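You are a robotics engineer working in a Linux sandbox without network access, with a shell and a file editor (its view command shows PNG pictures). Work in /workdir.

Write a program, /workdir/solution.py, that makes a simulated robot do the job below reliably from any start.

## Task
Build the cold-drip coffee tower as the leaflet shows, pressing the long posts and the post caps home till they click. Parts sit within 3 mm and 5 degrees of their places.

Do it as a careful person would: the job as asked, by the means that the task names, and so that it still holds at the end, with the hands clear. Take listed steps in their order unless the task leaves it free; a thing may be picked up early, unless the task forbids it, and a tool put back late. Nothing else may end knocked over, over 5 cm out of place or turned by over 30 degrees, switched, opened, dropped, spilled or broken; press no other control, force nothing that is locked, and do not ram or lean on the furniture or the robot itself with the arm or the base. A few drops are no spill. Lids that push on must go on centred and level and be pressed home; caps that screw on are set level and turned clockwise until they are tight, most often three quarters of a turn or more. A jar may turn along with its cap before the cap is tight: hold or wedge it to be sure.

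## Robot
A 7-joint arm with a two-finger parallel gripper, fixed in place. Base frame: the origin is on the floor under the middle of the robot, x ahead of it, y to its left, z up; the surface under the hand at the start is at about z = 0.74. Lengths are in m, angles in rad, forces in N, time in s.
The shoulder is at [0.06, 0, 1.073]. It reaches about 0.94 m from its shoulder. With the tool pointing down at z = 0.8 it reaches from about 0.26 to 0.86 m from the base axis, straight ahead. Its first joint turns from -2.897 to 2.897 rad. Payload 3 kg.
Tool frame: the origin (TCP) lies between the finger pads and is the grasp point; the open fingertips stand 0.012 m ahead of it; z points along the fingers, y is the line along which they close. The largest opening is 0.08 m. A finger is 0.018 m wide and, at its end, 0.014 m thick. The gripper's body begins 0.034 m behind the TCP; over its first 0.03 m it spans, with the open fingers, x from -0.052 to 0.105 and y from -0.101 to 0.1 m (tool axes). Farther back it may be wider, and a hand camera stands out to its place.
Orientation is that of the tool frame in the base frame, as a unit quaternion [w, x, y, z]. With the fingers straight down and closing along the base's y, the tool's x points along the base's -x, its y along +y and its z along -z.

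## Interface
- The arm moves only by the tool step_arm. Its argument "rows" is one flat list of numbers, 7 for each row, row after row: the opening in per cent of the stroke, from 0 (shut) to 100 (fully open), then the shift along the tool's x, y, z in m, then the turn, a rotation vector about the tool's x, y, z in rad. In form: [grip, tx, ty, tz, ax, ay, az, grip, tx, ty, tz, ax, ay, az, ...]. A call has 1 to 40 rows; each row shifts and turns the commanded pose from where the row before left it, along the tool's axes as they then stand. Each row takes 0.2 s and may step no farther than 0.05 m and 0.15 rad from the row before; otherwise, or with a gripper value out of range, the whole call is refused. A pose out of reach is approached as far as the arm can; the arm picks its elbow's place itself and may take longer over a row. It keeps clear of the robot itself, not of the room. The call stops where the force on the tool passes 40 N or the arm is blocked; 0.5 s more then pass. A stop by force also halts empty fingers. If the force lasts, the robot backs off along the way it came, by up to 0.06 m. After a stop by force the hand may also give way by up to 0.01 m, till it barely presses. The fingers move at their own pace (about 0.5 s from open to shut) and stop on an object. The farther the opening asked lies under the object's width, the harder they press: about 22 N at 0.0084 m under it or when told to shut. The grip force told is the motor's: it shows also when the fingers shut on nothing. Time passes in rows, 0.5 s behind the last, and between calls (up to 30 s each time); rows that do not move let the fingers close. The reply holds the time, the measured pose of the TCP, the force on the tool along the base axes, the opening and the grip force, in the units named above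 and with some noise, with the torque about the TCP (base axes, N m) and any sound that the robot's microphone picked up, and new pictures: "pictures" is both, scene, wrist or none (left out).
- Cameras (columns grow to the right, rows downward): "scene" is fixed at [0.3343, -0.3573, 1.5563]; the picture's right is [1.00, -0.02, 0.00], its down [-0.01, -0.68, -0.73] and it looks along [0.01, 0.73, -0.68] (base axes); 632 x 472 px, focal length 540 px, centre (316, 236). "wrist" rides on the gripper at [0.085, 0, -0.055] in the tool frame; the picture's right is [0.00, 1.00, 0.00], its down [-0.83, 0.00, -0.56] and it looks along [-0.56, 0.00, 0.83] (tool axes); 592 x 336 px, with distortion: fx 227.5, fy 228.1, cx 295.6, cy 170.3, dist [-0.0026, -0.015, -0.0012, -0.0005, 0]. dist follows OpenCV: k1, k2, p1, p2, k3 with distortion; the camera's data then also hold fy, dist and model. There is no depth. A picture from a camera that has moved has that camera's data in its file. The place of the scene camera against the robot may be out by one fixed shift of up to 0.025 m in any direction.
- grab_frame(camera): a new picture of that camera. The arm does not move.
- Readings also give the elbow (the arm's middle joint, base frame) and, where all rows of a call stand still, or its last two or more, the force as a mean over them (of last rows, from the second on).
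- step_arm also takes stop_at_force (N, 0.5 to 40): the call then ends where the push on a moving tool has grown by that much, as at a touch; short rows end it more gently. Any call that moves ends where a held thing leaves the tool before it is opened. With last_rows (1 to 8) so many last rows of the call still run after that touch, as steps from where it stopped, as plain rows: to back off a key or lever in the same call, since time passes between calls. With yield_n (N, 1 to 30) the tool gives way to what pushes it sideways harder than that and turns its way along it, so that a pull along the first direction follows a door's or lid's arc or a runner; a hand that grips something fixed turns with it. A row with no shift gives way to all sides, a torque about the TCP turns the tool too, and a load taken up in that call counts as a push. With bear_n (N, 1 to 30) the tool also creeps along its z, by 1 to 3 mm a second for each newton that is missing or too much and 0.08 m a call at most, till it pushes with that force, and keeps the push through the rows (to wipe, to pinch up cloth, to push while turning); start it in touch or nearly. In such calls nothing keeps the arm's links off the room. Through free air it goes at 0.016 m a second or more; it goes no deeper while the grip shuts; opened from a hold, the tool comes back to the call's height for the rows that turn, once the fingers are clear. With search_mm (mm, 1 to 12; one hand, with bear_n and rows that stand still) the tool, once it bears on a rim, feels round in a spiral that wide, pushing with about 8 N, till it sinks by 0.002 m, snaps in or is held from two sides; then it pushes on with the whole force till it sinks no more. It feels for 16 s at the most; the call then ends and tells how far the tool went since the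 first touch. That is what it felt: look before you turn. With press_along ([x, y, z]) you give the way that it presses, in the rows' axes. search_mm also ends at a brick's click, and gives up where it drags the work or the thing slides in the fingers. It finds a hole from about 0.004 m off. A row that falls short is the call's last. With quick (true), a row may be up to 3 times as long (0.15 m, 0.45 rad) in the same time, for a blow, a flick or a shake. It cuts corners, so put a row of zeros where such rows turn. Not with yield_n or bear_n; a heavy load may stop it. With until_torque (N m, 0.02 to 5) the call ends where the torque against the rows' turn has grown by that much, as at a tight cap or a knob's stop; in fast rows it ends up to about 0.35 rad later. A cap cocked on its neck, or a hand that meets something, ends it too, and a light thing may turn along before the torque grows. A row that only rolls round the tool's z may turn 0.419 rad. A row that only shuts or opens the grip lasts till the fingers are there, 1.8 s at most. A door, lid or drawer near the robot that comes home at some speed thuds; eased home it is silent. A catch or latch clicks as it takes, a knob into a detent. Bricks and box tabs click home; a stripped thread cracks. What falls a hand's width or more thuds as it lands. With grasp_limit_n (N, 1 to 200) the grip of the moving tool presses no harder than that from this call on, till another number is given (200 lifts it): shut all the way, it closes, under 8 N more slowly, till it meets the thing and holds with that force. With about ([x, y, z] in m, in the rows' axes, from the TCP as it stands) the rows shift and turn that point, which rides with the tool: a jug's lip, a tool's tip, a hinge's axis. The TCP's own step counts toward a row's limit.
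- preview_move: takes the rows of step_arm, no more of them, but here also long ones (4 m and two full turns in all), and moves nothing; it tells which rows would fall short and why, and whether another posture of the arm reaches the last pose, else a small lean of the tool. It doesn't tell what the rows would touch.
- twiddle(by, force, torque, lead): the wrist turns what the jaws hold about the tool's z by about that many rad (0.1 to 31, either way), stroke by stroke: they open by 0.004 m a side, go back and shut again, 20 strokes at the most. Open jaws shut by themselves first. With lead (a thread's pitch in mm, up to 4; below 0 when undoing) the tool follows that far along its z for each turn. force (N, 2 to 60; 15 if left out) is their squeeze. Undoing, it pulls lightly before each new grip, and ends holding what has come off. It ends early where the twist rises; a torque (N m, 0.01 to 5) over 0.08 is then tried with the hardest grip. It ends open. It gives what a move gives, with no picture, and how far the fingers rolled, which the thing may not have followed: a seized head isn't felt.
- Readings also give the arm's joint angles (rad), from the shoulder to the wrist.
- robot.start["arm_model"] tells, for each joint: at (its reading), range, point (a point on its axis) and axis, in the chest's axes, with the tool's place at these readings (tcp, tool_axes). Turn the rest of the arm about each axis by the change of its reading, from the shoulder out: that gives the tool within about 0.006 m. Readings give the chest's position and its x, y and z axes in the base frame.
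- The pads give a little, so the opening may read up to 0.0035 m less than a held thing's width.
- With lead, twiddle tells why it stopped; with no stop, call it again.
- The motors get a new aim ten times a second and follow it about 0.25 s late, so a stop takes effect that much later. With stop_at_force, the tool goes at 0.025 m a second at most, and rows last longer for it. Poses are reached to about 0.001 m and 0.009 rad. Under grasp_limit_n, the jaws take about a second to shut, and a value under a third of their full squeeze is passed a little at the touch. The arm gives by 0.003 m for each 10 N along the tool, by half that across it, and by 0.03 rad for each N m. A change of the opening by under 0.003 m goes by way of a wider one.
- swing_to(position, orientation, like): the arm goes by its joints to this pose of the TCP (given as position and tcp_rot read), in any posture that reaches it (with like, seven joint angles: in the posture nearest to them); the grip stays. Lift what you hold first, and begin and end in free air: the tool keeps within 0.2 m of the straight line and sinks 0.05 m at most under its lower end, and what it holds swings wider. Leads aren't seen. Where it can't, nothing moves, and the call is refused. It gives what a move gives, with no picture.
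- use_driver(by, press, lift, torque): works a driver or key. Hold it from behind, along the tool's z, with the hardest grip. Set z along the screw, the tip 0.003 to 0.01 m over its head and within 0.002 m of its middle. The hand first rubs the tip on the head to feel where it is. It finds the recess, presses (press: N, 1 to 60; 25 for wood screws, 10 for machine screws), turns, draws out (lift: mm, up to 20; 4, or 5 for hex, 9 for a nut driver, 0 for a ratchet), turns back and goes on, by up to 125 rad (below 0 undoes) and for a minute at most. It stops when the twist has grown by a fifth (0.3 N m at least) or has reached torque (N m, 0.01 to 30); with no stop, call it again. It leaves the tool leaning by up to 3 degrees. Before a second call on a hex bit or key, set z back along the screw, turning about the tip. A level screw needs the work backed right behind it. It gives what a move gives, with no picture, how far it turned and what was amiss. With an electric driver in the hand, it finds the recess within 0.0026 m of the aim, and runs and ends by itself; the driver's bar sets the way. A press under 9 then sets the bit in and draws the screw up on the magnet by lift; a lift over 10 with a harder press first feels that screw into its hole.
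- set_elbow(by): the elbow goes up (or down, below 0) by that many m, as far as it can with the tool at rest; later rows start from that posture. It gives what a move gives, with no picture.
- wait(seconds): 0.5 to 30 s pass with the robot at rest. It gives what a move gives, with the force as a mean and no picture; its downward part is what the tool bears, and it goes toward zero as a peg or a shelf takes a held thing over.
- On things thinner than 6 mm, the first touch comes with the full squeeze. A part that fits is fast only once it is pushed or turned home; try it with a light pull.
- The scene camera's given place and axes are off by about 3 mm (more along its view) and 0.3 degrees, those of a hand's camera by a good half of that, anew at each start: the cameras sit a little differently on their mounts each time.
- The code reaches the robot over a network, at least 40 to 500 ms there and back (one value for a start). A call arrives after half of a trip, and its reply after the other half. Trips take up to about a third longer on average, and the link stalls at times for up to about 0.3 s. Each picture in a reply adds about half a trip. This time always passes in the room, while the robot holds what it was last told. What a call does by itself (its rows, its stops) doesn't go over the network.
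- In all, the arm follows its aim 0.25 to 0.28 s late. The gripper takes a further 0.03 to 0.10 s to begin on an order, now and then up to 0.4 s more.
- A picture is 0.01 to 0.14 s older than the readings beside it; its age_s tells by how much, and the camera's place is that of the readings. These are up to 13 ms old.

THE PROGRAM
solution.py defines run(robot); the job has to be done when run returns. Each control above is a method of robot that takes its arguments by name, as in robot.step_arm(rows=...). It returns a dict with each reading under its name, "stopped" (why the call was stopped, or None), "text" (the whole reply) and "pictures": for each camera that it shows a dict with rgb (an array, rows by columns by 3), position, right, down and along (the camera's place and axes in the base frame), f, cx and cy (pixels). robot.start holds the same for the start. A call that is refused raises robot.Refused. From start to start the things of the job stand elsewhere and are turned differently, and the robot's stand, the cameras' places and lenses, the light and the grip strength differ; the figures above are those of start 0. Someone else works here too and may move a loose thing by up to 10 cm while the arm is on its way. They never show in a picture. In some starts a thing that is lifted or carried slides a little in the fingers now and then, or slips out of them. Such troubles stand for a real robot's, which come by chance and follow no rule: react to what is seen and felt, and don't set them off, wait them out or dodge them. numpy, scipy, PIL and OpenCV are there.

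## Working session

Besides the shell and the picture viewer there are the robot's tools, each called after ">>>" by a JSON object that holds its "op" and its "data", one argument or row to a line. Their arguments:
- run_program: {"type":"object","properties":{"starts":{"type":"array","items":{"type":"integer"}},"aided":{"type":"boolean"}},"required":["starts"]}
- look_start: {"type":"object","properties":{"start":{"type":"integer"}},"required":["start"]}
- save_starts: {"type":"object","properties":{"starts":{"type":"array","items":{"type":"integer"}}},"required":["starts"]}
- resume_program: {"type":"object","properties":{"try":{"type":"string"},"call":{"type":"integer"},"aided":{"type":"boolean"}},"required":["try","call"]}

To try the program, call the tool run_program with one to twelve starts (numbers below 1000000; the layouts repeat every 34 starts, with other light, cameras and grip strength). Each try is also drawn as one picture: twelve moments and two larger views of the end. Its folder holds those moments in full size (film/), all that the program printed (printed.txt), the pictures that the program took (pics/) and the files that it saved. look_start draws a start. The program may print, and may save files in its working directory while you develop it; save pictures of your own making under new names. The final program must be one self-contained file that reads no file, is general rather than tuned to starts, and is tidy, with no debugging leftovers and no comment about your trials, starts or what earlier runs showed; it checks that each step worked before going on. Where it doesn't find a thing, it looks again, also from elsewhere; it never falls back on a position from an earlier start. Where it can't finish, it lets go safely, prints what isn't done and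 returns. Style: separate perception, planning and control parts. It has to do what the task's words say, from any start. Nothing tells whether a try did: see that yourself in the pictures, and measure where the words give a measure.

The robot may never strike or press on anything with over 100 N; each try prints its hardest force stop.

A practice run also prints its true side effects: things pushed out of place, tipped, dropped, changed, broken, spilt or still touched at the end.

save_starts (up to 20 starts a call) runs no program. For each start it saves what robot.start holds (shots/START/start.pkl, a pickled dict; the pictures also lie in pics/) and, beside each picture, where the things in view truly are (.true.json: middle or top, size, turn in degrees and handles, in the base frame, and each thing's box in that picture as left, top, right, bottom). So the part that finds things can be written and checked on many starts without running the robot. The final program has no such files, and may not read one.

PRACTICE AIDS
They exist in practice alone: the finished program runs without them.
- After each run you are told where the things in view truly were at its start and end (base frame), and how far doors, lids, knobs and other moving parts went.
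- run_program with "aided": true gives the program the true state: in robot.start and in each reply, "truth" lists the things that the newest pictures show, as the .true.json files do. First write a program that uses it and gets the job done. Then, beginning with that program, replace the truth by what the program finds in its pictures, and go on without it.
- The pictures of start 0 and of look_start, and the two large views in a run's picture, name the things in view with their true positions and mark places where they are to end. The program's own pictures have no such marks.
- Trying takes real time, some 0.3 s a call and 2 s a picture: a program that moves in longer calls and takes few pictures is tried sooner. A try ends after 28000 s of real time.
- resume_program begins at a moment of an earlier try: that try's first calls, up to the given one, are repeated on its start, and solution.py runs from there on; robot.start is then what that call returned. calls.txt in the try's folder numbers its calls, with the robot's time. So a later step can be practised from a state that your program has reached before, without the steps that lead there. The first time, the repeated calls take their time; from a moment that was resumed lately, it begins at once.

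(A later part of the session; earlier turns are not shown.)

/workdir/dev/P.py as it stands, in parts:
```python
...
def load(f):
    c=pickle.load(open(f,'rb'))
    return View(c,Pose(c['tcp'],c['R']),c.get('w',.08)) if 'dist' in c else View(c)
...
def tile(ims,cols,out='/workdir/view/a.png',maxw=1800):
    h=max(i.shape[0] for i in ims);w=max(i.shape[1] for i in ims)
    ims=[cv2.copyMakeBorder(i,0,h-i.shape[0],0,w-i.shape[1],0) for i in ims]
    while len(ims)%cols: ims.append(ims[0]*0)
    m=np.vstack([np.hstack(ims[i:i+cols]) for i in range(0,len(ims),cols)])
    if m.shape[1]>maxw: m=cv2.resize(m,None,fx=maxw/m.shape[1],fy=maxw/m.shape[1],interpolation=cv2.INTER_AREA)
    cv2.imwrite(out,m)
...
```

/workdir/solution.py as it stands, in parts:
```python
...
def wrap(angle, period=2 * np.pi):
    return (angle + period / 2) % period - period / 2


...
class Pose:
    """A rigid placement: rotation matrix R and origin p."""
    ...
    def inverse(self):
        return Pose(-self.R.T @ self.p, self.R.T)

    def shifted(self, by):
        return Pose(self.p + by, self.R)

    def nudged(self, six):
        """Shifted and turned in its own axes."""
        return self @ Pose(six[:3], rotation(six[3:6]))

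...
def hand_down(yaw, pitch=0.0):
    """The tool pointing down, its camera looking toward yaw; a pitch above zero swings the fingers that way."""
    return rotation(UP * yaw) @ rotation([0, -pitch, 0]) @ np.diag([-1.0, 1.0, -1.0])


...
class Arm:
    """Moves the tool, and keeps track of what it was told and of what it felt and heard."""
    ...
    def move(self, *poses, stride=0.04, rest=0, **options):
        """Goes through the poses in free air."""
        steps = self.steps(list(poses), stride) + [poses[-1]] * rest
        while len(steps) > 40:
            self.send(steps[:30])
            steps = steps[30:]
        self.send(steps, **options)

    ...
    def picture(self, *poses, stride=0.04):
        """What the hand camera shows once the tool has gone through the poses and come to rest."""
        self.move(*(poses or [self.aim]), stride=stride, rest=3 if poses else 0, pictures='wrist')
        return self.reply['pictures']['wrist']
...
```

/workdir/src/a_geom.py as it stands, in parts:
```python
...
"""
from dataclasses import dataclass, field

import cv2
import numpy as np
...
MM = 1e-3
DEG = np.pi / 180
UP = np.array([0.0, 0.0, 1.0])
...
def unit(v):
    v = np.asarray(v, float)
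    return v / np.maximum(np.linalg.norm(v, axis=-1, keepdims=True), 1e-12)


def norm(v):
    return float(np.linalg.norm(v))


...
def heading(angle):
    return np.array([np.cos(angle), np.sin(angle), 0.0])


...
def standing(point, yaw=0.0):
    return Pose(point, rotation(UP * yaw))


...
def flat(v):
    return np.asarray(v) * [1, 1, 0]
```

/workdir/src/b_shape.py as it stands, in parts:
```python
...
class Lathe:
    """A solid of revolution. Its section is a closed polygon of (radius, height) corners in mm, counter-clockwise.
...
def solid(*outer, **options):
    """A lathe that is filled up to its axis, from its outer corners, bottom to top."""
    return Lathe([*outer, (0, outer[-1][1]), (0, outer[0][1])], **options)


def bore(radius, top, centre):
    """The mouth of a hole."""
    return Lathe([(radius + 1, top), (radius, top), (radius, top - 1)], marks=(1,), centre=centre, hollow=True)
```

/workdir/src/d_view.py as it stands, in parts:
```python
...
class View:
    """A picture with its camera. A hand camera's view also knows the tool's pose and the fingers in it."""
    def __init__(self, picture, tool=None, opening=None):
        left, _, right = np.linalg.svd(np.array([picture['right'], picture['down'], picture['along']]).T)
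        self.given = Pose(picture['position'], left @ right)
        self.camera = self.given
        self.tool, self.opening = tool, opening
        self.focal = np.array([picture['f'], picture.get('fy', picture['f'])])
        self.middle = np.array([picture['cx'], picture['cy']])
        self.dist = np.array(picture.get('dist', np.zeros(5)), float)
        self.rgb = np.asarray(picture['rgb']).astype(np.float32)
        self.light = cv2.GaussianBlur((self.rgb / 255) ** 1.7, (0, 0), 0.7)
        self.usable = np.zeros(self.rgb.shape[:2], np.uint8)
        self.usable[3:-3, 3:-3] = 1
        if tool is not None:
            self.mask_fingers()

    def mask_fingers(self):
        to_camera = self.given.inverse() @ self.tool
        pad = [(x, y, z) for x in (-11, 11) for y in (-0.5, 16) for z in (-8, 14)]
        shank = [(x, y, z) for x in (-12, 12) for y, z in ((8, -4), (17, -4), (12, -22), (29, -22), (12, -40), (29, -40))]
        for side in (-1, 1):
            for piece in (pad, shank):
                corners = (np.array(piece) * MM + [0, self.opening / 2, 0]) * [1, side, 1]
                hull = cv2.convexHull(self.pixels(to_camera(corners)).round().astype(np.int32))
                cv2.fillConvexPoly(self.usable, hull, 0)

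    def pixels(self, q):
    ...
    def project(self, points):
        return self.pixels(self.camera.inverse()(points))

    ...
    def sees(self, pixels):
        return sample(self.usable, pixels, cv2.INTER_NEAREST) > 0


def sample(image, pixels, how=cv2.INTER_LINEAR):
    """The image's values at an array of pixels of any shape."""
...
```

View /workdir/view/a.png

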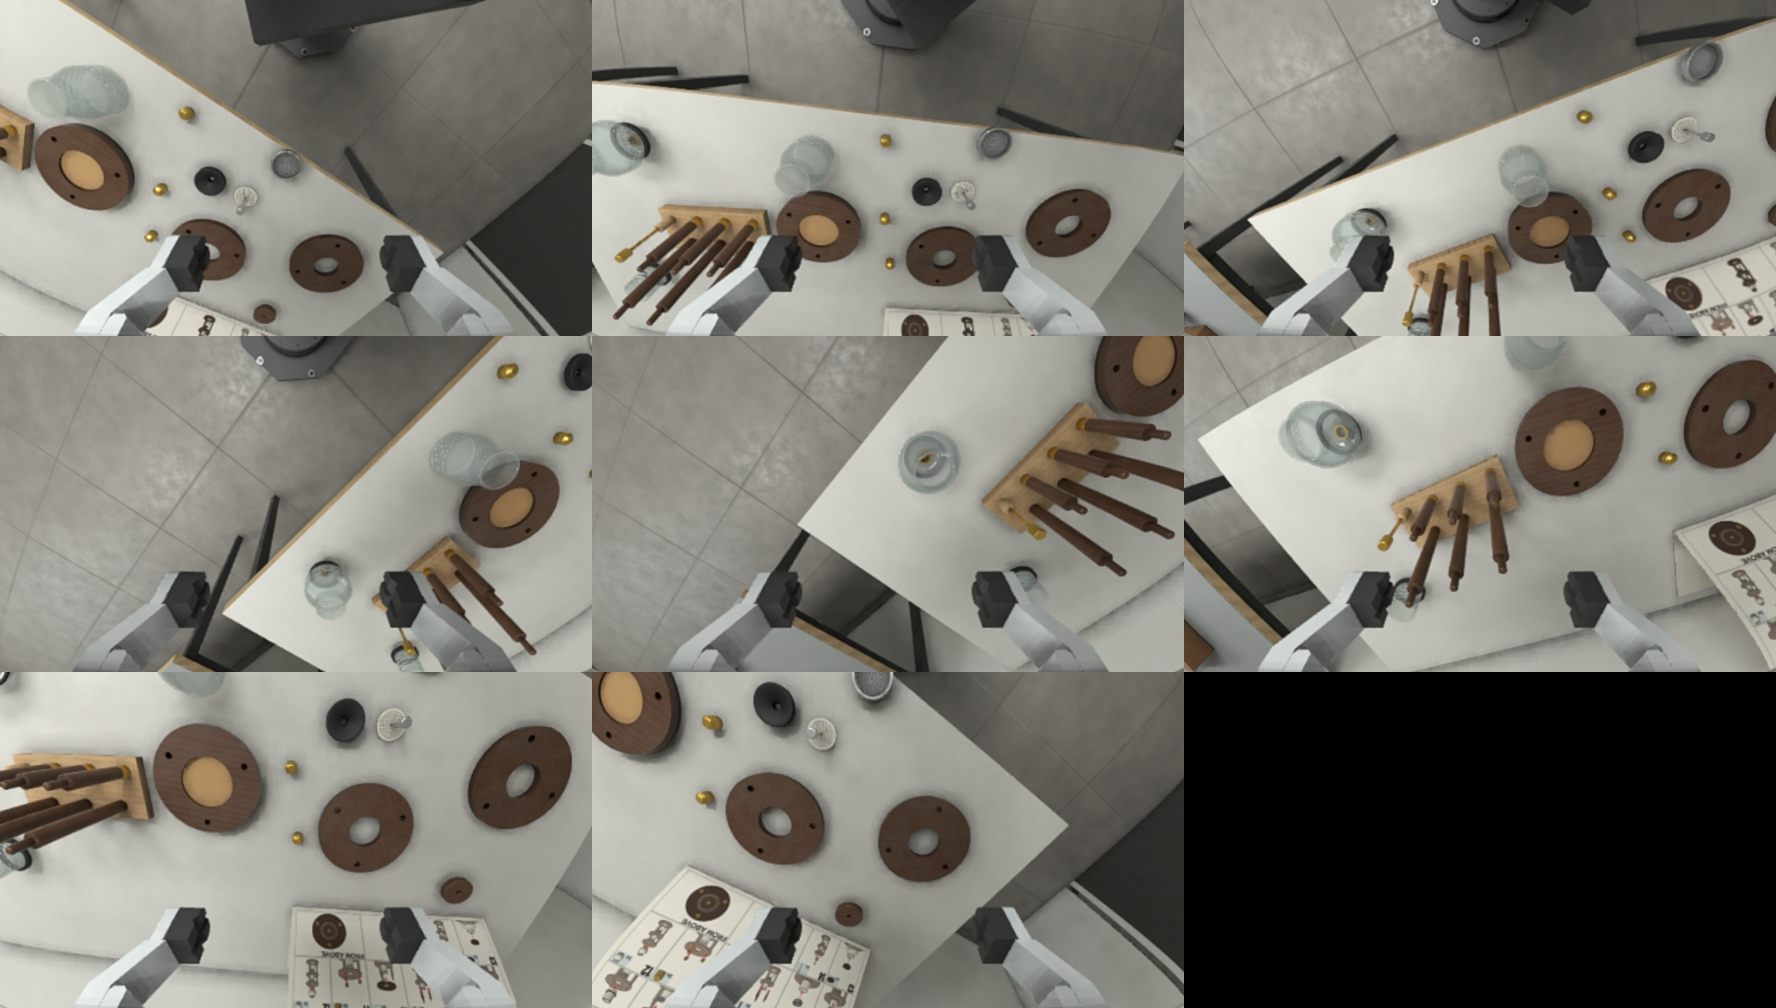

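```bash
cd /workdir; cat > src/c_kit.py <<'E'


@dataclass(eq=False)
class Kind:
    """One sort of part. Its measures are in mm, heights counted from its foot.

    rings are circles (radius, height) that stand out in a picture from above, and
    patches are areas (inner radius, outer radius, height, tint) of a known colour.
    """
    name: str
    count: int
    lathes: list
    rings: list
    patches: list
    raised: float = 0   # how far its foot stands over the table before it is used
    width: float = 0    # its width where the fingers hold it
    hold: float = 0     # how low the fingertips may reach on it
    entry: float = 0    # how deep it sinks into its seat

    @property
    def height(self):
        return max(lathe.high for lathe in self.lathes)

    @property
    def radius(self):
        return max(lathe.radius for lathe in self.lathes)


# Tints against the white table: lightness, red over blue, and green over both, as logarithms.
WALNUT, CORK, BRASS = (-1.15, 0.45, -0.04), (-0.47, 0.57, 0.05), (-0.6, 0.9, 0.25)
BLACK, STEEL, MESH = (-1.5, -0.06, -0.02), (-0.59, -0.05, -0.01), (-0.24, 0.04, 0.01)
GLASS, DEEP_GLASS, COLLAR = (-0.22, -0.05, 0.02), (-0.41, -0.04, 0.02), (-1.0, -0.04, 0.0)

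SOCKETS = np.array([66 * heading(k * 120 * DEG) for k in range(3)])

BASE = Kind('tower base', 1,
            [Lathe([(84, 3), (84, 22), (39.8, 22), (39.8, 17), (0, 17), (0, 3)]), *(bore(5.1, 22, s) for s in SOCKETS)],
            rings=[(84, 20), (39, 20)], patches=[(44, 78, 20, WALNUT), (0, 34, 20, CORK)])
SHELF = Kind('round shelf', 2,
             [Lathe([(84, 0), (84, 12), (28.3, 12), (28.3, 0)]), *(bore(5.7, 12, s) for s in SOCKETS)],
             rings=[(84, 8), (28, 8)], patches=[(34, 78, 8, WALNUT)], width=55.7, hold=2.5, entry=25)
LONG_POST = Kind('long post', 3,
                 [solid((3.8, 0), (5, 1.5), (5, 13), (10, 13), (10, 164), (5, 164), (5, 187), (3.3, 189))],
                 rings=[(10, 95), (10, 155)], patches=[(0, 6, 45, WALNUT), (0, 6, 95, WALNUT), (0, 6, 155, WALNUT)],
                 raised=5, width=10, hold=165, entry=13)
SHORT_POST = Kind('short post', 3,
                  [solid((10, 0), (10, 16), (10, 106), (5, 106), (5, 127), (3.3, 129), marks=(1,))],
                  rings=[(10, 32), (10, 82)], patches=[(0, 6, 32, WALNUT), (0, 6, 57, WALNUT), (0, 6, 82, WALNUT)],
                  raised=18, width=10, hold=108, entry=13)
NEEDLE = Kind('valve needle', 1, [solid((1, 0), (2.5, 6), (2.5, 107), (8, 107), (8, 127))],
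              rings=[(8, 116)], patches=[(0, 5, 116, BRASS)], raised=4, width=16, hold=107, entry=100)
CAP = Kind('post cap', 3, [solid((10, 0), (10, 16), (5.3, 22))],
           rings=[(10, 8)], patches=[(0, 7, 8, BRASS)], width=20, hold=3, entry=11)
FILTER = Kind('filter disc', 1, [solid((21, 0), (22, 1.5), (22, 5), (2.5, 5), (2.5, 44), (7, 44), (7, 58))],
              rings=[(22, 4), (7, 50)], patches=[(8, 18, 4, MESH)], width=14, hold=51, entry=67)
SHOWER_LID = Kind('shower lid', 1,
                  [Lathe([(22, 0), (23, 1.5), (23, 7), (28, 7), (28, 19), (25, 19), (21, 3), (0, 3), (0, 0)], marks=(5,))],
                  rings=[(28, 14)], patches=[(0, 20, 14, STEEL)], width=56, hold=8, entry=7)
FUNNEL_LID = Kind('funnel lid', 1, [solid((19, 0), (21, 2), (21, 8), (27, 8), (27, 19), (26, 20))],
                  rings=[(27, 14)], patches=[(0, 23, 14, BLACK)], width=54, hold=9, entry=8)
FLASK_LID = Kind('flask lid', 1, [solid((20, 0), (22, 2), (22, 8), (28, 8), (28, 19), (27, 20)), bore(4, 20, (0, 0, 0))],
                 rings=[(28, 14)], patches=[(7, 24, 14, WALNUT)], width=56, hold=9, entry=8)
CARAFE = Kind('glass carafe', 1,
              [solid((36, 0), (38.8, 3), (38.8, 52), (32, 70), (25.8, 86.3), (25.8, 105), marks=(5,), clear=True)],
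              rings=[(38, 4), (38.8, 50), (25, 100)], patches=[(0, 30, 50, GLASS)], width=51.6, hold=91, entry=5)
CYLINDER = Kind('grounds cylinder', 1,
                [Lathe([(34, 17.6), (34, 25.3), (27.6, 25.3), (27.6, 17.6)]),
                 solid((27.5, 25.3), (27.5, 74.6), marks=(1,), clear=True)],
                rings=[(34, 20), (27, 75)], patches=[(28, 33, 20, COLLAR), (0, 20, 50, DEEP_GLASS)],
                width=55, hold=58, entry=17.5)
FLASK = Kind('water flask', 1,
             [Lathe([(34.1, 15.3), (34.1, 21), (27.5, 21), (27.5, 15.3)]),
              solid((27.7, 21), (33.5, 27), (41.2, 38), (45.7, 48), (45.5, 58), (44.1, 68), (36.4, 78), (27.2, 87.7),
                    (27.2, 104.6), marks=(8,), clear=True)],
             rings=[(34, 20), (45.7, 50), (26.5, 100)], patches=[(0, 38, 50, GLASS)], width=54.4, hold=90, entry=15.3)

KINDS = [BASE, SHELF, LONG_POST, SHORT_POST, FLASK, CARAFE, CYLINDER,
         FUNNEL_LID, FLASK_LID, SHOWER_LID, FILTER, NEEDLE, CAP]
TABLE = 0.74
STROKE = 0.08
E
python - <<'E'
import re
s=open('/workdir/src/d_view.py').read()
s=s.replace("""            self.mask_fingers()

""","""            self.mask_fingers()

    @cached_property
    def tint(self):
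        \"\"\"Each pixel's colour against the white of the table.\"\"\"
        colours = self.rgb[self.usable > 0]
        level = colours.sum(1)
        white = np.median(colours[level >= np.percentile(level, 75)], 0)
        ratio = np.log((cv2.GaussianBlur(self.rgb, (0, 0), 0.8) + 1) / (white + 1))
        return (ratio @ np.array([[1 / 3, 1, -0.5], [1 / 3, 0, 1], [1 / 3, -1, -0.5]])).astype(np.float32)

""",1)
open('/workdir/src/d_view.py','w').write(s)
s=open('/workdir/src/a_geom.py').read()
s=s.replace("from dataclasses import dataclass, field\n","from dataclasses import dataclass, field\nfrom functools import cached_property\n")
open('/workdir/src/a_geom.py','w').write(s)
s=open('/workdir/dev/P.py').read()
s=s[:s.index('NAMES=')]+'''KN={k.name:k for k in KINDS}
def truth(s):
    T={}
    for f in ('scene','wrist'):
        for t in json.load(open(f'/workdir/shots/{s%34}/pics/000_{f}.true.json'))['things']:
            L=T.setdefault(t['name'],[]); P=standing([*t['centre'][:2],t['foot_top_z'][0]],t['yaw']*DEG)
            if all(norm(P.p-Q.p)>.005 for Q in L): L.append(P)
    return T
'''
open('/workdir/dev/P.py','w').write(s)
E
cat > src/e_find.py <<'E'


def likeness(tints, tint):
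    """How well colours agree with a tint, from 0 to 1. Dark and strong colours vary more."""
    chroma = 0.03 + 0.025 * abs(tint[0]) + 0.15 * abs(tint[1])
    spread = np.float32([0.12 + 0.2 * abs(tint[0]), chroma, 0.8 * chroma])
    return np.exp(-0.5 * (((tints - np.float32(tint)) / spread) ** 2).sum(-1))


class Chart:
    """Several views laid onto level planes over one square of the table, to find the parts standing there."""
    CELL = 2 * MM

    def __init__(self, views, middle, half):
        self.views = views
        self.size = 4 * int(half / self.CELL / 2)
        self.corner = flat(middle) - (self.size - 1) / 2 * self.CELL * np.array([1, 1, 0])
        self.layers = {}

    def layer(self, height):
        """For one plane: each view's pixels and weights, and the sums of the weights and of the edges' directions."""
        if height not in self.layers:
            steps = (np.arange(self.size // 4) * 4 + 1.5) * self.CELL
            x, y = np.meshgrid(steps, steps)
            points = self.corner + np.dstack([x, y, 0 * x + TABLE + height * MM])
            laid, cover, edges = [], 0, 0
            for view in self.views:
                steep = unit(view.camera.p - points)[..., 2].clip(0) ** 3
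                grown = cv2.resize(np.dstack([view.project(points).clip(-1e4, 1e4), steep]).astype(np.float32),
                                   (self.size, self.size))
                pixels = grown[..., :2].copy()
                weight = grown[..., 2] * cv2.erode(cv2.remap(view.usable, pixels, None, cv2.INTER_NEAREST), None)
                light = cv2.remap(view.tint[..., 0], pixels, None, cv2.INTER_LINEAR)
                slope = cv2.Sobel(light, cv2.CV_32F, 1, 0) + 1j * cv2.Sobel(light, cv2.CV_32F, 0, 1)
                edges = edges + weight * slope ** 2 / (np.abs(slope) ** 2 + 0.03)
                cover = cover + weight
                laid.append((view, pixels, weight))
            self.layers[height] = laid, cover, edges
        return self.layers[height]

    def offsets(self, radius):
        steps = np.arange(-int(radius * MM / self.CELL) - 3, int(radius * MM / self.CELL) + 4) * self.CELL / MM
        return steps[None] + 1j * steps[:, None]

    def roundness(self, radius, height):
        _, cover, edges = self.layer(height)
        offsets = self.offsets(radius)
        ring = np.exp(-0.5 * ((np.abs(offsets) - radius) / 1.5) ** 2)
        ring /= ring.sum()
        turned = ring * np.exp(2j * np.angle(offsets))
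        agreement = cv2.filter2D(edges.real.copy(), -1, turned.real) + cv2.filter2D(edges.imag.copy(), -1, turned.imag)
        return agreement.clip(0) / (cv2.filter2D(cover, -1, ring) + 0.1)

    def coloured(self, inner, outer, height, tint):
        laid, cover, _ = self.layer(height)
        alike = sum(weight * cv2.remap(likeness(view.tint, tint), pixels, None, cv2.INTER_LINEAR)
                    for view, pixels, weight in laid)
        distance = np.abs(self.offsets(outer))
        area = ((distance >= inner) & (distance <= outer)).astype(np.float32)
        area /= area.sum()
        return cv2.filter2D(alike, -1, area).clip(0) / (cv2.filter2D(cover, -1, area) + 0.05)

    def guesses(self, kind, most):
        """The likeliest places of a kind's foot, the best first, each with its score."""
        shape = np.mean([self.roundness(radius, height + kind.raised) for radius, height in kind.rings], 0)
        colour = np.prod([self.coloured(inner, outer, height + kind.raised, tint)
                          for inner, outer, height, tint in kind.patches], 0) ** (1 / len(kind.patches))
        score = shape * colour
        rows, columns = np.nonzero((score == ndimage.maximum_filter(score, 9)) & (score > 0.02))
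        best = np.argsort(-score[rows, columns])[:most]
        return [(self.corner + [columns[i] * self.CELL, rows[i] * self.CELL, TABLE + kind.raised * MM],
                 float(score[rows[i], columns[i]])) for i in best]
E
cat > dev/det.py <<'E'
import sys,time,glob; sys.path.insert(0,'/workdir/dev')
from P import *
for s in map(int,sys.argv[2:]):
    T=truth(s); vs=[load(f) for f in sorted(glob.glob(f'runs/{sys.argv[1]}_start{s}/sv*.pkl'))]
    t=time.time(); C=Chart(vs,T['tower base'][0].p,.7); out=[]
    for k in KINDS:
        g=C.guesses(k,k.count+2)
        out.append(k.name[:7]+k.name[-3:]+' '+' '.join('%.2f%s'%(sc,'*' if any(norm(flat(p-P.p))<.006 for P in T.get(k.name,[])) else '') for p,sc in g))
    print(s,'%.1fs'%(time.time()-t),' | '.join(out))
E
python dev/det.py 018 0 4 5 10 12 19 21 31
```

```text
0 31.3s tower base 0.71* 0.05 0.04 | round self 0.69* 0.68* 0.40 0.09 | long poost 0.13 0.11* 0.08 0.08 0.08 | short post 0.11 0.10 0.10 0.09 0.09 | water fask 0.27* 0.17 0.16 | glass cafe 0.33* 0.20 0.18 | groundsder 0.37* 0.16 0.12 | funnel lid 0.71* 0.23 0.20 | flask llid 0.59 0.28 0.28 | shower lid 0.54* 0.35 0.25 | filter isc 0.29* 0.22 0.17 | valve ndle 0.20* 0.08 0.08 | post cacap 0.40 0.32* 0.15 0.05 0.04
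4 14.8s tower base 0.69* 0.05 0.04 | round self 0.68* 0.64* 0.35 0.07 | long poost 0.11* 0.09 0.09 0.09 0.08 | short post 0.11 0.11 0.10 0.10 0.09* | water fask 0.27 0.25* 0.13 | glass cafe 0.43* 0.20 0.10 | groundsder 0.36* 0.17 0.13 | funnel lid 0.63* 0.29 0.25 | flask llid 0.67* 0.27 0.27 | shower lid 0.57* 0.42 0.31 | filter isc 0.30* 0.18 0.18 | valve ndle 0.16* 0.10 0.09 | post cacap 0.34* 0.27 0.23 0.04 0.03
5 11.7s tower base 0.70* 0.04 0.03 | round self 0.71* 0.67* 0.38 0.08 | long poost 0.09 0.08 0.08* 0.08 0.08 | short post 0.10 0.10 0.09 0.08 0.08 | water fask 0.30* 0.16 0.08 | glass cafe 0.23 0.18* 0.14 | groundsder 0.34* 0.14 0.12 | funnel lid 0.64* 0.21 0.20 | flask llid 0.59* 0.26 0.25 | shower lid 0.61 0.38 0.37 | filter isc 0.28* 0.16 0.14 | valve ndle 0.07 0.06 0.06 | post cacap 0.31* 0.27 0.17 0.05 0.04
10 11.7s tower base 0.63* 0.04 0.04 | round self 0.72* 0.71* 0.35 0.08 | long poost 0.12 0.11* 0.10 0.10 0.09 | short post 0.11 0.10* 0.09 0.09 0.08 | water fask 0.21 0.19 0.13 | glass cafe 0.37* 0.14 0.12 | groundsder 0.35* 0.11 0.10 | funnel lid 0.71* 0.22 0.19 | flask llid 0.70* 0.25 0.25 | shower lid 0.59* 0.36 0.28 | filter isc 0.18 0.17* 0.15 | valve ndle 0.14* 0.06 0.06 | post cacap 0.32* 0.30 0.26 0.04 0.03
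12 13.2s tower base 0.70* 0.05 0.04 | round self 0.71* 0.70* 0.35 0.07 | long poost 0.11* 0.10 0.09 0.08 0.08 | short post 0.13 0.10* 0.09 0.08 0.08 | water fask 0.25* 0.19 0.08 | glass cafe 0.33* 0.19 0.07 | groundsder 0.21 0.19* 0.12 | funnel lid 0.71* 0.29 0.25 | flask llid 0.66* 0.27 0.26 | shower lid 0.52 0.24 0.24 | filter isc 0.20 0.19 0.18 | valve ndle 0.14* 0.12 0.10 | post cacap 0.39 0.24* 0.21 0.04 0.03
19 10.8s tower base 0.68* 0.05 0.04 | round self 0.69* 0.60* 0.38 0.08 | long poost 0.10* 0.09 0.08 0.07 0.07 | short post 0.12 0.11 0.11 0.09 0.09 | water fask 0.26* 0.23 0.12 | glass cafe 0.36* 0.17 0.10 | groundsder 0.30* 0.19 0.14 | funnel lid 0.68* 0.42 0.35 | flask llid 0.65* 0.27 0.26 | shower lid 0.59* 0.39 0.39 | filter isc 0.24 0.22* 0.21 | valve ndle 0.21* 0.11 0.09 | post cacap 0.31* 0.22 0.21 0.05 0.05
21 10.5s tower base 0.65* 0.04 0.04 | round self 0.67* 0.65* 0.35 0.07 | long poost 0.12 0.10 0.09 0.08 0.08 | short post 0.12 0.10 0.10 0.10 0.08 | water fask 0.25* 0.21 0.16 | glass cafe 0.37* 0.21 0.15 | groundsder 0.37* 0.15 0.14 | funnel lid 0.63* 0.34 0.31 | flask llid 0.59* 0.27 0.27 | shower lid 0.59 0.36 0.33 | filter isc 0.21* 0.18 0.16 | valve ndle 0.12* 0.09 0.07 | post cacap 0.33* 0.30 0.30 0.08 0.03
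31 11.8s tower base 0.68* 0.04 0.04 | round self 0.71* 0.64* 0.35 0.07 | long poost 0.11 0.10 0.10 0.09 0.08* | short post 0.11 0.10 0.10 0.09 0.08 | water fask 0.32* 0.17 0.07 | glass cafe 0.33* 0.23 0.07 | groundsder 0.16 0.12 0.09 | funnel lid 0.69* 0.24 0.21 | flask llid 0.62* 0.27 0.26 | shower lid 0.56* 0.37 0.31 | filter isc 0.28* 0.20 0.19 | valve ndle 0.12 0.07 0.07 | post cacap 0.35* 0.25 0.21 0.05 0.04
```

```bash
cd /workdir; cat >> dev/P.py <<'E'
def fulltruth(s):
    T=truth(s); src=T.get('short post') or []
    yaw=(src or T['valve needle'])[0].yaw
    R=standing([0,0,0],yaw)
    if 'valve needle' in T: o=flat(T['valve needle'][0].p)-R([.109,0,0])
    else:
        m=sorted(src,key=lambda P:P.p@heading(yaw)); o=flat(m[1].p) if len(m)==3 else None
    if o is not None:
        f=lambda u,v,z:standing(o+R([u*MM,v*MM,0])+UP*z,yaw)
        T['short post']=[f(u,0,.758) for u in(-56,0,56)]; T['long post']=[f(u,56,.745) for u in(-38,22,82)]; T['valve needle']=[f(109,0,.744)]
    return T
E
cat > dev/t.py <<'E'
import sys,time,glob; sys.path.insert(0,'/workdir/dev')
from P import *
R={}
for s in (0,4,5,10,12,19,21,31):
    T=fulltruth(s); vs=[load(f) for f in sorted(glob.glob(f'runs/018_start{s}/sv*.pkl'))]
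    print(s,{k:len(v) for k,v in T.items() if len(v)!=KN[k].count},[k for k in KN if k not in T])
    for k in (LONG_POST,SHORT_POST,NEEDLE,CAP,FILTER,FLASK,CARAFE,CYLINDER):
        for j,(a,b,z,t) in enumerate(k.patches):
          for P in T.get(k.name,[]):
            pts=np.array([heading(t)*r+UP*z for t in np.arange(0,6.2,.4) for r in np.linspace(a,b,3)])*MM+P.p
            for v in vs:
                px=v.project(pts); ok=v.sees(px)
                R.setdefault((k.name,j),[]).extend(sample(v.tint,px)[ok])
for k,v in R.items(): print(k,np.percentile(v,[20,50,80],axis=0).T.ravel())
E
python dev/t.py
```

```text
0 {'post cap': 1} []
4 {'post cap': 1} []
5 {'post cap': 1} []
10 {'post cap': 1} []
12 {'post cap': 1} []
19 {'post cap': 1} []
21 {'post cap': 1} []
31 {'post cap': 1} []
('long post', 0) [-1.56 -1.46 -1.3   0.48  0.57  0.63 -0.03 -0.02 -0.  ]
('long post', 1) [-1.49 -1.38 -1.27  0.47  0.54  0.58 -0.04 -0.03 -0.02]
('long post', 2) [-1.48 -1.34 -1.21  0.47  0.51  0.55 -0.05 -0.04 -0.03]
('short post', 0) [-1.38 -1.27 -1.14  0.43  0.5   0.54 -0.03 -0.03 -0.02]
('short post', 1) [-1.39 -1.28 -1.15  0.41  0.48  0.52 -0.04 -0.03 -0.02]
('short post', 2) [-1.41 -1.29 -1.19  0.43  0.48  0.52 -0.04 -0.04 -0.03]
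('valve needle', 0) [-0.88 -0.78 -0.63  0.87  0.99  1.04  0.25  0.28  0.3 ]
('post cap', 0) [-0.79 -0.62 -0.4   0.73  0.86  0.96  0.22  0.25  0.28]
('filter disc', 0) [-0.37 -0.26 -0.15  0.03  0.04  0.05  0.01  0.01  0.01]
('water flask', 0) [-0.46 -0.26 -0.1  -0.06 -0.05 -0.04  0.02  0.02  0.03]
('glass carafe', 0) [-0.32 -0.24 -0.17 -0.06 -0.05 -0.03  0.02  0.02  0.03]
('grounds cylinder', 0) [-1.33 -0.92 -0.59 -0.06 -0.04 -0.01 -0.01  0.    0.02]
('grounds cylinder', 1) [-0.68 -0.44 -0.27 -0.05 -0.04 -0.03  0.01  0.02  0.02]
```

```bash
cd /workdir; cat > dev/t.py <<'E'
import sys,time,glob; sys.path.insert(0,'/workdir/dev')
from P import *
ims=[]
for s in (0,5,21,31):
    T=fulltruth(s); vs=[load(f) for f in sorted(glob.glob(f'runs/018_start{s}/sv*.pkl'))]
    C=Chart(vs,T['short post'][1].p,.2)
    for k in (LONG_POST,SHORT_POST,NEEDLE):
        col=np.prod([C.coloured(0,4,h+k.raised,(-1.3,.5,-.03) if k is not NEEDLE else t) for a,b,h,t in k.patches],0)**(1/len(k.patches))
        sh=np.mean([C.roundness(r,h+k.raised) for r,h in k.rings],0)
        im=np.dstack([np.clip(sh*600,0,255)*0,col**2*255,col**2*255]).astype('uint8')
        im=cv2.resize(im,None,fx=2,fy=2)
        for P in T[k.name]: cv2.circle(im,tuple(((P.p-C.corner)[:2]/C.CELL*2+.5).round().astype(int)),9,(255,0,0),1)
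        ims.append(im)
tile(ims,6,maxw=1600)
E
python dev/t.py
```

```text
(no output)
```

View /workdir/view/a.png

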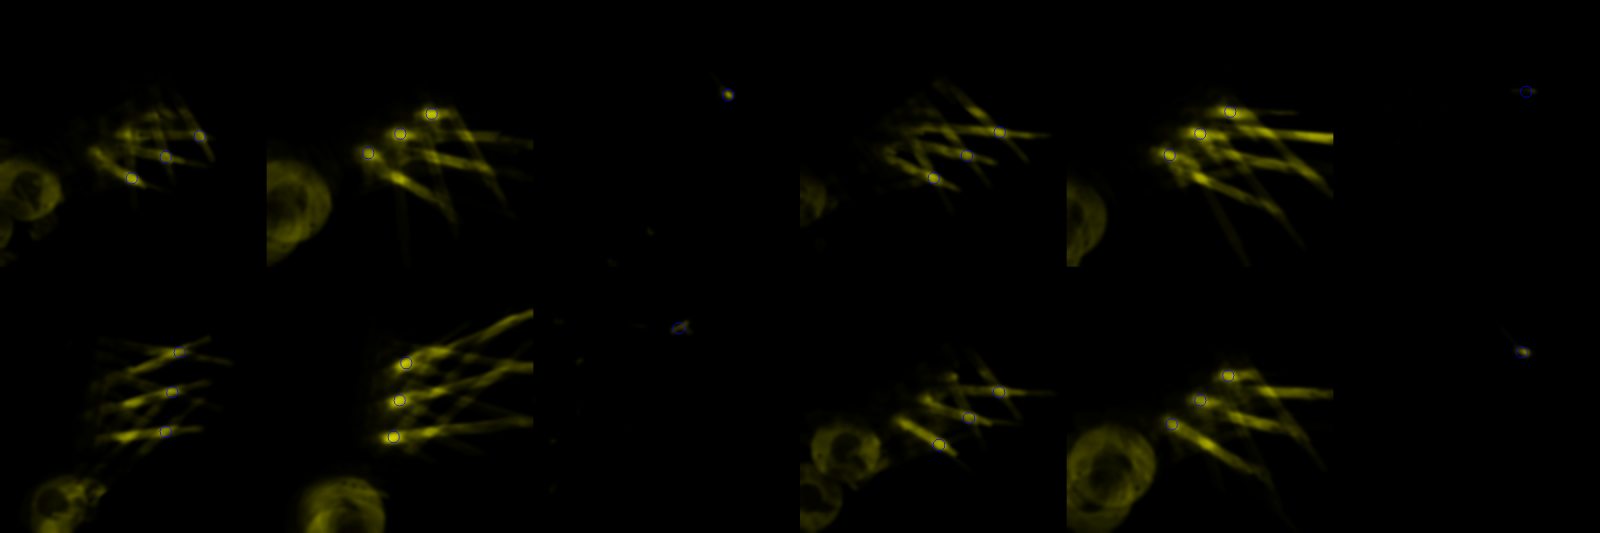

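```bash
cd /workdir; cat > dev/t.py <<'E'
import sys,time,glob; sys.path.insert(0,'/workdir/dev')
from P import *
S=np.array([.06,0,0]); rr={}
for s in range(34):
    T=fulltruth(s); d=pickle.load(open(f'shots/{s}/start.pkl','rb'))
    v=View(d['pictures']['scene']); t=time.time()
    g=Chart([v],S,.9).guesses(BASE,2)
    b=T['tower base'][0].p
    print(s,d['chest position'],((g[0][0]-b)*1e3)[:2].round(),[round(x[1],2) for x in g],'r %.3f az %d'%(norm(flat(b-S)),np.arctan2(b[1],b[0]-.06)/DEG),'%.1fs'%(time.time()-t))
    for k,L in T.items():
        for P in L: rr.setdefault(k,[]).append(norm(flat(P.p-S)))
for k,v in rr.items(): print(k,len(v),np.sort(v)[[0,-6,-5,-4,-3,-2,-1]].round(3)*1000)
E
python dev/t.py
```

```text
0 [-0.0001, 0.0001, 1.0731] [10. -5.] [0.5, 0.03] r 0.559 az 50 3.3s
1 [0.0001, 0.0001, 1.073] [-21.   0.] [0.58, 0.03] r 0.587 az 58 2.1s
2 [-0.0001, 0.0001, 1.073] [ 1. -1.] [0.49, 0.03] r 0.668 az 47 1.4s
3 [0.0, -0.0001, 1.073] [-6.  8.] [0.44, 0.07] r 0.638 az 40 1.5s
4 [-0.0002, 0.0, 1.0731] [-18.  -6.] [0.5, 0.03] r 0.482 az 40 1.5s
5 [0.0, 0.0, 1.073] [ 14. -23.] [0.45, 0.04] r 0.656 az 40 1.3s
6 [0.0001, 0.0, 1.0731] [-17. -11.] [0.46, 0.03] r 0.532 az 46 1.4s
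7 [0.0, 0.0, 1.0728] [-18.   9.] [0.53, 0.04] r 0.534 az 8 1.4s
8 [-0.0, -0.0, 1.073] [5. 8.] [0.54, 0.03] r 0.655 az 45 1.3s
9 [-0.0, -0.0, 1.073] [-17.  -1.] [0.4, 0.04] r 0.629 az 53 1.4s
10 [0.0001, -0.0, 1.073] [-4. -2.] [0.51, 0.03] r 0.767 az 46 1.5s
11 [0.0001, 0.0001, 1.0729] [ -5. -11.] [0.58, 0.04] r 0.561 az 38 1.5s
12 [-0.0001, 0.0, 1.0729] [5. 0.] [0.46, 0.03] r 0.486 az 55 1.7s
13 [-0.0, 0.0, 1.0731] [-16.  24.] [0.56, 0.04] r 0.606 az -48 1.4s
14 [0.0, -0.0, 1.0729] [12. 11.] [0.36] r 0.602 az 51 1.6s
15 [-0.0002, -0.0001, 1.073] [-13. -12.] [0.6, 0.03] r 0.459 az 57 1.5s
16 [-0.0001, -0.0001, 1.073] [ 0. -2.] [0.25, 0.04] r 0.726 az 44 1.6s
17 [-0.0, 0.0001, 1.0731] [-4. -8.] [0.35, 0.05] r 0.620 az 51 1.6s
18 [0.0, 0.0, 1.073] [-12.  -0.] [0.56, 0.04] r 0.528 az 10 1.7s
19 [-0.0001, -0.0002, 1.0728] [ 6. 16.] [0.48, 0.03] r 0.488 az -6 1.8s
20 [0.0001, -0.0, 1.073] [-11.  24.] [0.41, 0.04] r 0.687 az 51 1.6s
21 [0.0001, -0.0, 1.0729] [  3. -12.] [0.48, 0.03] r 0.700 az 0 1.7s
22 [0.0001, -0.0, 1.0729] [-30.  13.] [0.52, 0.03] r 0.537 az 58 1.7s
23 [-0.0001, 0.0, 1.0731] [2. 2.] [0.59, 0.03] r 0.537 az 46 2.0s
24 [-0.0001, 0.0, 1.073] [-17. -10.] [0.61, 0.04] r 0.496 az 9 1.8s
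25 [0.0001, 0.0001, 1.073] [11. -9.] [0.37] r 0.579 az 43 1.4s
26 [-0.0001, -0.0001, 1.0729] [ -8. -23.] [0.46, 0.04] r 0.576 az 39 1.3s
27 [0.0001, -0.0001, 1.0731] [-11.  19.] [0.36, 0.02] r 0.579 az 58 1.3s
28 [-0.0002, 0.0001, 1.073] [-8. -5.] [0.55, 0.04] r 0.466 az 39 1.3s
29 [0.0, 0.0001, 1.0731] [-12.  -2.] [0.33] r 0.470 az 49 1.5s
30 [0.0001, 0.0, 1.0731] [ 5. -1.] [0.61, 0.04] r 0.472 az 48 1.3s
31 [-0.0, -0.0, 1.073] [-2.  3.] [0.65, 0.05] r 0.582 az 37 1.4s
32 [0.0001, 0.0001, 1.073] [ 0. 15.] [0.54, 0.03] r 0.635 az 43 1.6s
33 [0.0001, 0.0001, 1.0728] [ 5. -3.] [0.37, 0.05] r 0.597 az 54 1.5s
tower base 34 [459. 656. 668. 687. 700. 726. 767.]
short post 102 [474. 739. 742. 745. 766. 771. 791.]
round shelf 68 [504. 747. 748. 751. 755. 758. 765.]
glass carafe 34 [313. 534. 541. 558. 672. 799. 859.]
funnel lid 34 [243. 519. 569. 612. 624. 628. 743.]
grounds cylinder 34 [317. 715. 741. 755. 775. 814. 879.]
filter disc 34 [272. 596. 632. 708. 729. 772. 813.]
shower lid 34 [321. 543. 547. 568. 589. 590. 594.]
water flask 34 [392. 660. 680. 693. 719. 771. 836.]
flask lid 34 [314. 839. 841. 842. 844. 848. 874.]
valve needle 34 [572. 734. 753. 758. 783. 804. 818.]
long post 102 [531. 794. 797. 804. 827. 831. 853.]
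post cap 34 [276. 567. 592. 595. 602. 632. 642.]
```

```bash
cd /workdir; cat > src/f_plan.py <<'E'


# ============================================================== planning

SHOULDER = np.array([0.06, 0.0, 1.073])
UPPER_ARM, FOREARM, LONGEST_REACH = 0.3266, 0.3928, 0.712
WRIST_TURN = (-100 * DEG, 195 * DEG)
FINGERTIP, FINGER_HALF_WIDTH = 12 * MM, 9 * MM
RING_GRIP = 56.2 * MM


def polar(radius, angle, z):
    return flat(SHOULDER) + radius * heading(angle) + z * UP


def azimuth(point):
    return float(np.arctan2(point[1] - SHOULDER[1], point[0] - SHOULDER[0]))


def outreach(point):
    return norm(flat(point - SHOULDER))


def attitude(tool):
    """The hand's yaw, counted from straight away from the shoulder, and its pitch."""
    yaw = np.arctan2(-tool.R[0, 1], tool.R[1, 1])
    middle = np.mean(WRIST_TURN)
    return middle + wrap(yaw - azimuth(tool.p) - middle), float(np.arcsin(tool.axis @ heading(yaw)))


def arm_joints(tool):
    """Where the wrist and the elbow are, with the elbow up."""
    behind = tool.p - 0.207 * tool.axis
    outward = unit(flat(behind - SHOULDER))
    wrist = behind - 0.088 * unit(outward - tool.axis * (outward @ tool.axis))
    span = min(norm(wrist - SHOULDER), LONGEST_REACH)
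    along = (UPPER_ARM ** 2 - FOREARM ** 2 + span ** 2) / (2 * span)
    line = unit(wrist - SHOULDER)
    return wrist, SHOULDER + along * line + np.sqrt(max(UPPER_ARM ** 2 - along ** 2, 0)) * unit(UP - line * line[2])


def headroom(tool):
    """How far the arm can raise the tool from this pose; below zero if it has to be lower, or cannot be taken."""
    wrist, elbow = arm_joints(tool)
    forearm = unit(wrist - elbow)
    bend = -tool.axis @ unit(UP - forearm * forearm[2])
    across, up = outreach(wrist), wrist[2] - SHOULDER[2]
    if bend < 0.2 or across < 0.13 or across > LONGEST_REACH:
        return -1.0
    half = np.sqrt(LONGEST_REACH ** 2 - across ** 2)
    return half - up if up > -half else -1.0


def lattice(xs, ys, zs, radius=0):
    return np.array([(x, y, z, radius) for x in xs for y in ys for z in zs]) * MM


# The hand as balls (x, y, z, radius) in the tool's axes: body, black box, camera, bracket and last link.
HAND = np.vstack([lattice((-20, 0, 20), np.linspace(-101, 101, 19), (-34,)),
                  lattice((-24, 24), np.linspace(-101, 101, 9), (-65, -95)),
                  lattice((-52, -36), (-16, 0, 16), (-43, -78)),
                  lattice((72, 88, 105), (-12, 0, 12), (-47, -78)),
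                  lattice((50,), (0,), (-85,), 12),
                  lattice((0,), (0,), (-140, -175, -210, -245), 52)])


def fingers(opening):
    return np.vstack([lattice((-9, 9), side * (opening / MM / 2 + np.array(thickness)), (z,))
                      for side in (-1, 1) for z, thickness in ((12, (0, 14)), (-6, (17,)), (-22, (26,)))])


def carried(kind, grasp):
    """The underside of a held part as balls in the tool's axes. grasp is the part's pose in those axes."""
    rim = [kind.radius * heading(angle) for angle in np.arange(16) * np.pi / 8]
    return np.c_[grasp([0 * UP, *rim]), np.zeros(17)]


def placed(balls, tool):
    return np.c_[tool(balls[:, :3]), balls[:, 3]]


def robot_balls(tool):
    """The hand, the wrist and the forearm as balls in the room."""
    wrist, elbow = arm_joints(tool)
    forearm = unit(elbow - wrist)
    side = unit(np.cross(forearm, tool.axis))
    limb = [wrist + back * forearm + across * side for back in (0, 0.08, 0.16, 0.24) for across in (-0.07, 0, 0.07)]
    return np.vstack([placed(HAND, tool), np.c_[limb, np.full(len(limb), 0.06)]])


def columns_of(parts):
    """Parts as upright columns (x, y, top, radius) that enclose them."""
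    columns = [np.zeros((0, 4))]
    for part in parts:
        corners = np.vstack([lathe.corners for lathe in part.kind.lathes if not lathe.hollow])
        outer = [(r, z) for r, z in corners if np.sum((corners[:, 0] >= r) & (corners[:, 1] >= z)) == 1]
        columns.append([(*part.pose(UP * z), r) for r, z in outer])
    return np.vstack(columns)


def gaps(balls, columns):
    """For each ball and column: how far the ball's middle is beside the column, and how far above it."""
    beside = np.hypot(balls[:, :1] - columns[:, 0], balls[:, 1:2] - columns[:, 1]) - columns[:, 3]
    return beside.clip(0), balls[:, 2:3] - columns[:, 2]


def clearances(balls, columns):
    beside, above = gaps(balls, columns)
    return (np.hypot(beside, above.clip(0)) - balls[:, 3:]).min(0)


def rise_needed(balls, columns, margin):
    beside, above = gaps(balls, columns)
    bulge = (balls[:, 3:] + margin) ** 2 - beside ** 2
    return float(np.max(np.where(bulge > 0, np.sqrt(bulge.clip(0)) - above, 0), initial=0))


def route(start, goal, columns, load):
    """Poses that lead up from start, over everything, and down to goal; None if the arm cannot go high enough.

    load is what hangs under the hand, as balls in the tool's axes.
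    """
    (turn, pitch), (last_turn, last_pitch) = attitude(start), attitude(goal)
    count = int(max(norm(flat(goal.p - start.p)) / 0.025, abs(last_turn - turn) / 0.12, abs(last_pitch - pitch) / 0.1)) + 2
    for margin in (0.035, 0.02):
        for pull in (0.0, 0.05, 0.1, 0.2):
            poses = [start]
            for share in np.linspace(0, 1, count)[1:-1]:
                point = start.p + share * (goal.p - start.p)
                least = min(0.32, outreach(start.p), outreach(goal.p))
                radius = max(outreach(point) - pull * np.sin(np.pi * share), least)
                poses.append(Pose(polar(radius, azimuth(point), point[2]),
                                  hand_down(azimuth(point) + turn + share * (last_turn - turn),
                                            pitch + share * (last_pitch - pitch))))
            poses.append(goal)
            lowest = np.array([pose.p[2] + rise_needed(np.vstack([robot_balls(pose), placed(load, pose)]), columns, margin)
                               for pose in poses])
            highest = np.array([pose.p[2] + headroom(pose) for pose in poses])
            heights = np.minimum(lowest.max(), highest)
            if np.all(heights >= ndimage.maximum_filter1d(lowest, 3) - 5 * MM):
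                return [pose.shifted(UP * (z - pose.p[2])) for pose, z in zip(poses, heights)] + [goal]
    return None


@dataclass
class Grip:
    """How the hand stands to an upright part. A shelf is held by its ring, on one side or the other."""
    yaw: float
    pitch: float
    side: int = 0

    def on(self, kind, foot):
        R = hand_down(self.yaw, self.pitch)
        lift = kind.hold * MM + FINGERTIP * np.cos(self.pitch) + FINGER_HALF_WIDTH * abs(np.sin(self.pitch))
        return Pose(foot + lift * UP + self.side * RING_GRIP * R[:, 1], R)


def grip_cost(kind, foot, grip, others, opening, rise):
    """How awkward and how tight a grip on a part at that place is; infinite if it cannot be had.

    The hand has to be able to rise that far from it, and then far enough to take the part over its neighbours.
    """
    tool = grip.on(kind, foot)
    turn, room = attitude(tool)[0], headroom(tool)
    if room < rise or not WRIST_TURN[0] <= turn <= WRIST_TURN[1]:
        return np.inf
    own = columns_of([Part(kind, Pose(foot))])
    table = [(foot[0], foot[1], TABLE, 2.0)]
    body, tips = robot_balls(tool), placed(fingers(opening), tool.shifted(5 * MM * UP))
    clear = np.concatenate([np.minimum(clearances(body, others), clearances(tips, others)),
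                            clearances(body, np.vstack([own, table]))])
    load = placed(carried(kind, tool.inverse() @ Pose(foot)), tool)
    if clear.min() < 2 * MM or room < rise_needed(np.vstack([body, load]), others, 0.02):
        return np.inf
    tight = 8 * np.sort(np.exp(-clear / (7 * MM)))[-5:].sum()
    stretched = np.exp((norm(arm_joints(tool)[0] - SHOULDER) - LONGEST_REACH) / 0.01)
    return tight + stretched + (turn / np.pi) ** 2 + (grip.pitch / (20 * DEG)) ** 2


YAWS = np.arange(36) * 10 * DEG
PITCHES = np.array([0, 10, -10, 20, -20, 27, -27, 34, -34, 42, -42]) * DEG
JAW_GAP, RELEASE_GAP, HOVER = 9 * MM, 4 * MM, 12 * MM


@dataclass
class Transfer:
    """A part, where it is to go, and the grips at both ends."""
    part: Part
    goal: Pose
    take: Grip
    put: Grip
    cost: float


def transfers(part, goal, columns):
    """The best way to move a part to a goal for each pitch of the hand. columns are all the other things."""
    kind = part.kind
    ends = [(pose, columns[np.hypot(*(columns[:, :2] - pose.p[:2]).T) < 0.45], kind.width * MM + 2 * gap, rise)
            for pose, gap, rise in ((part.pose, JAW_GAP, 0.04), (goal, RELEASE_GAP, kind.entry * MM + HOVER))]
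    turns = np.arange(len(YAWS))
    allowed = (turns[:, None] - turns) % (len(YAWS) // 3) == 0 if kind is SHELF else True
    found = []
    for pitch in PITCHES:
        if found and 2 * (pitch / (20 * DEG)) ** 2 > min(way.cost for way in found) + 1:
            break
        for side in (-1, 1) if kind is SHELF else (0,):
            take, put = ([grip_cost(kind, pose.p, Grip(pose.yaw + yaw, pitch, side), near, opening, rise) for yaw in YAWS]
                         for pose, near, opening, rise in ends)
            costs = np.where(allowed, np.add.outer(take, put), np.inf)
            i, j = np.unravel_index(np.argmin(costs), costs.shape)
            if np.isfinite(costs[i, j]):
                way = Transfer(part, goal, Grip(part.pose.yaw + YAWS[i], pitch, side),
                               Grip(goal.yaw + YAWS[j], pitch, side), costs[i, j])
                start, end = way.take.on(kind, part.pose.p), way.put.on(kind, goal.p)
                if route(start, end, columns, carried(kind, start.inverse() @ part.pose)):
                    found.append(way)
    return found


def survey_poses(base):
    """Rows of places from which the hand camera sees the whole table round the base, the outer row last."""
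    rows = [(0.33, -10, (-36, 0, 36)), (np.clip(outreach(base) - 0.1, 0.42, 0.55), 0, (45, 15, -15, -45)),
            (min(outreach(base) + 0.08, 0.72), 0, (-44, -22, 0, 22, 44))]
    return [[Pose(polar(radius, azimuth(base) + turn * DEG, TABLE + 0.32), hand_down(azimuth(base) + turn * DEG, pitch * DEG))
             for turn in turns] for radius, pitch, turns in rows]


def poses_round(point, height):
    """Three poses from which the hand camera sees a point, each from another side."""
    poses = []
    for turn in (20, -95, 135):
        yaw = azimuth(point) + turn * DEG
        spot = point - 0.03 * heading(yaw)
        poses.append(Pose(polar(min(outreach(spot), 0.73), azimuth(spot), TABLE + height), hand_down(yaw)))
    return poses
E
cat >> src/c_kit.py <<'E'


@dataclass(eq=False)
class Part:
    kind: Kind
    pose: Pose
E
cat > dev/main_survey.py <<'E'

import pickle
def go(A,goal):
    A.move(*route(A.aim,goal,np.array([[0,0,1.0,0.001]]),fingers(0)))
def snap(A,name,goal):
    p=A.picture(*route(A.aim,goal,np.array([[5,5,1.0,0.001]]),fingers(0))); pickle.dump(dict(p,tcp=A.tool.p,R=A.tool.R,w=A.opening,q=A.reply['joint angles'],elbow=A.reply['elbow']),open(name+'.pkl','wb'))
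    print(name,((A.tool.p-goal.p)*1e3).round(1),(np.array(A.reply['elbow'])-arm_joints(A.tool)[1]).round(3),np.round(A.reply['joint angles'],2))
def run(robot):
    import sys; sys.stdout=open('log.txt','w',buffering=1)
    A=Arm(robot); A.jaws=0.004
    b=Chart([View(robot.start['pictures']['scene'])],SHOULDER,.9).guesses(BASE,1)[0][0]
    k=0
    for i,row in enumerate(survey_poses(b)):
        for pose in row:
            snap(A,f'sv{k:02d}',pose)
            if i==2: snap(A,f'tw{k:02d}',pose.nudged([0,.03,0,0,0,0]))
            k+=1
    for k,pose in enumerate(poses_round(b,.24)): snap(A,f'cal{k}',pose)
E
cat src/*.py dev/main_survey.py > solution.py; python -c "
import solution" && echo ok
```

```text
ok
```

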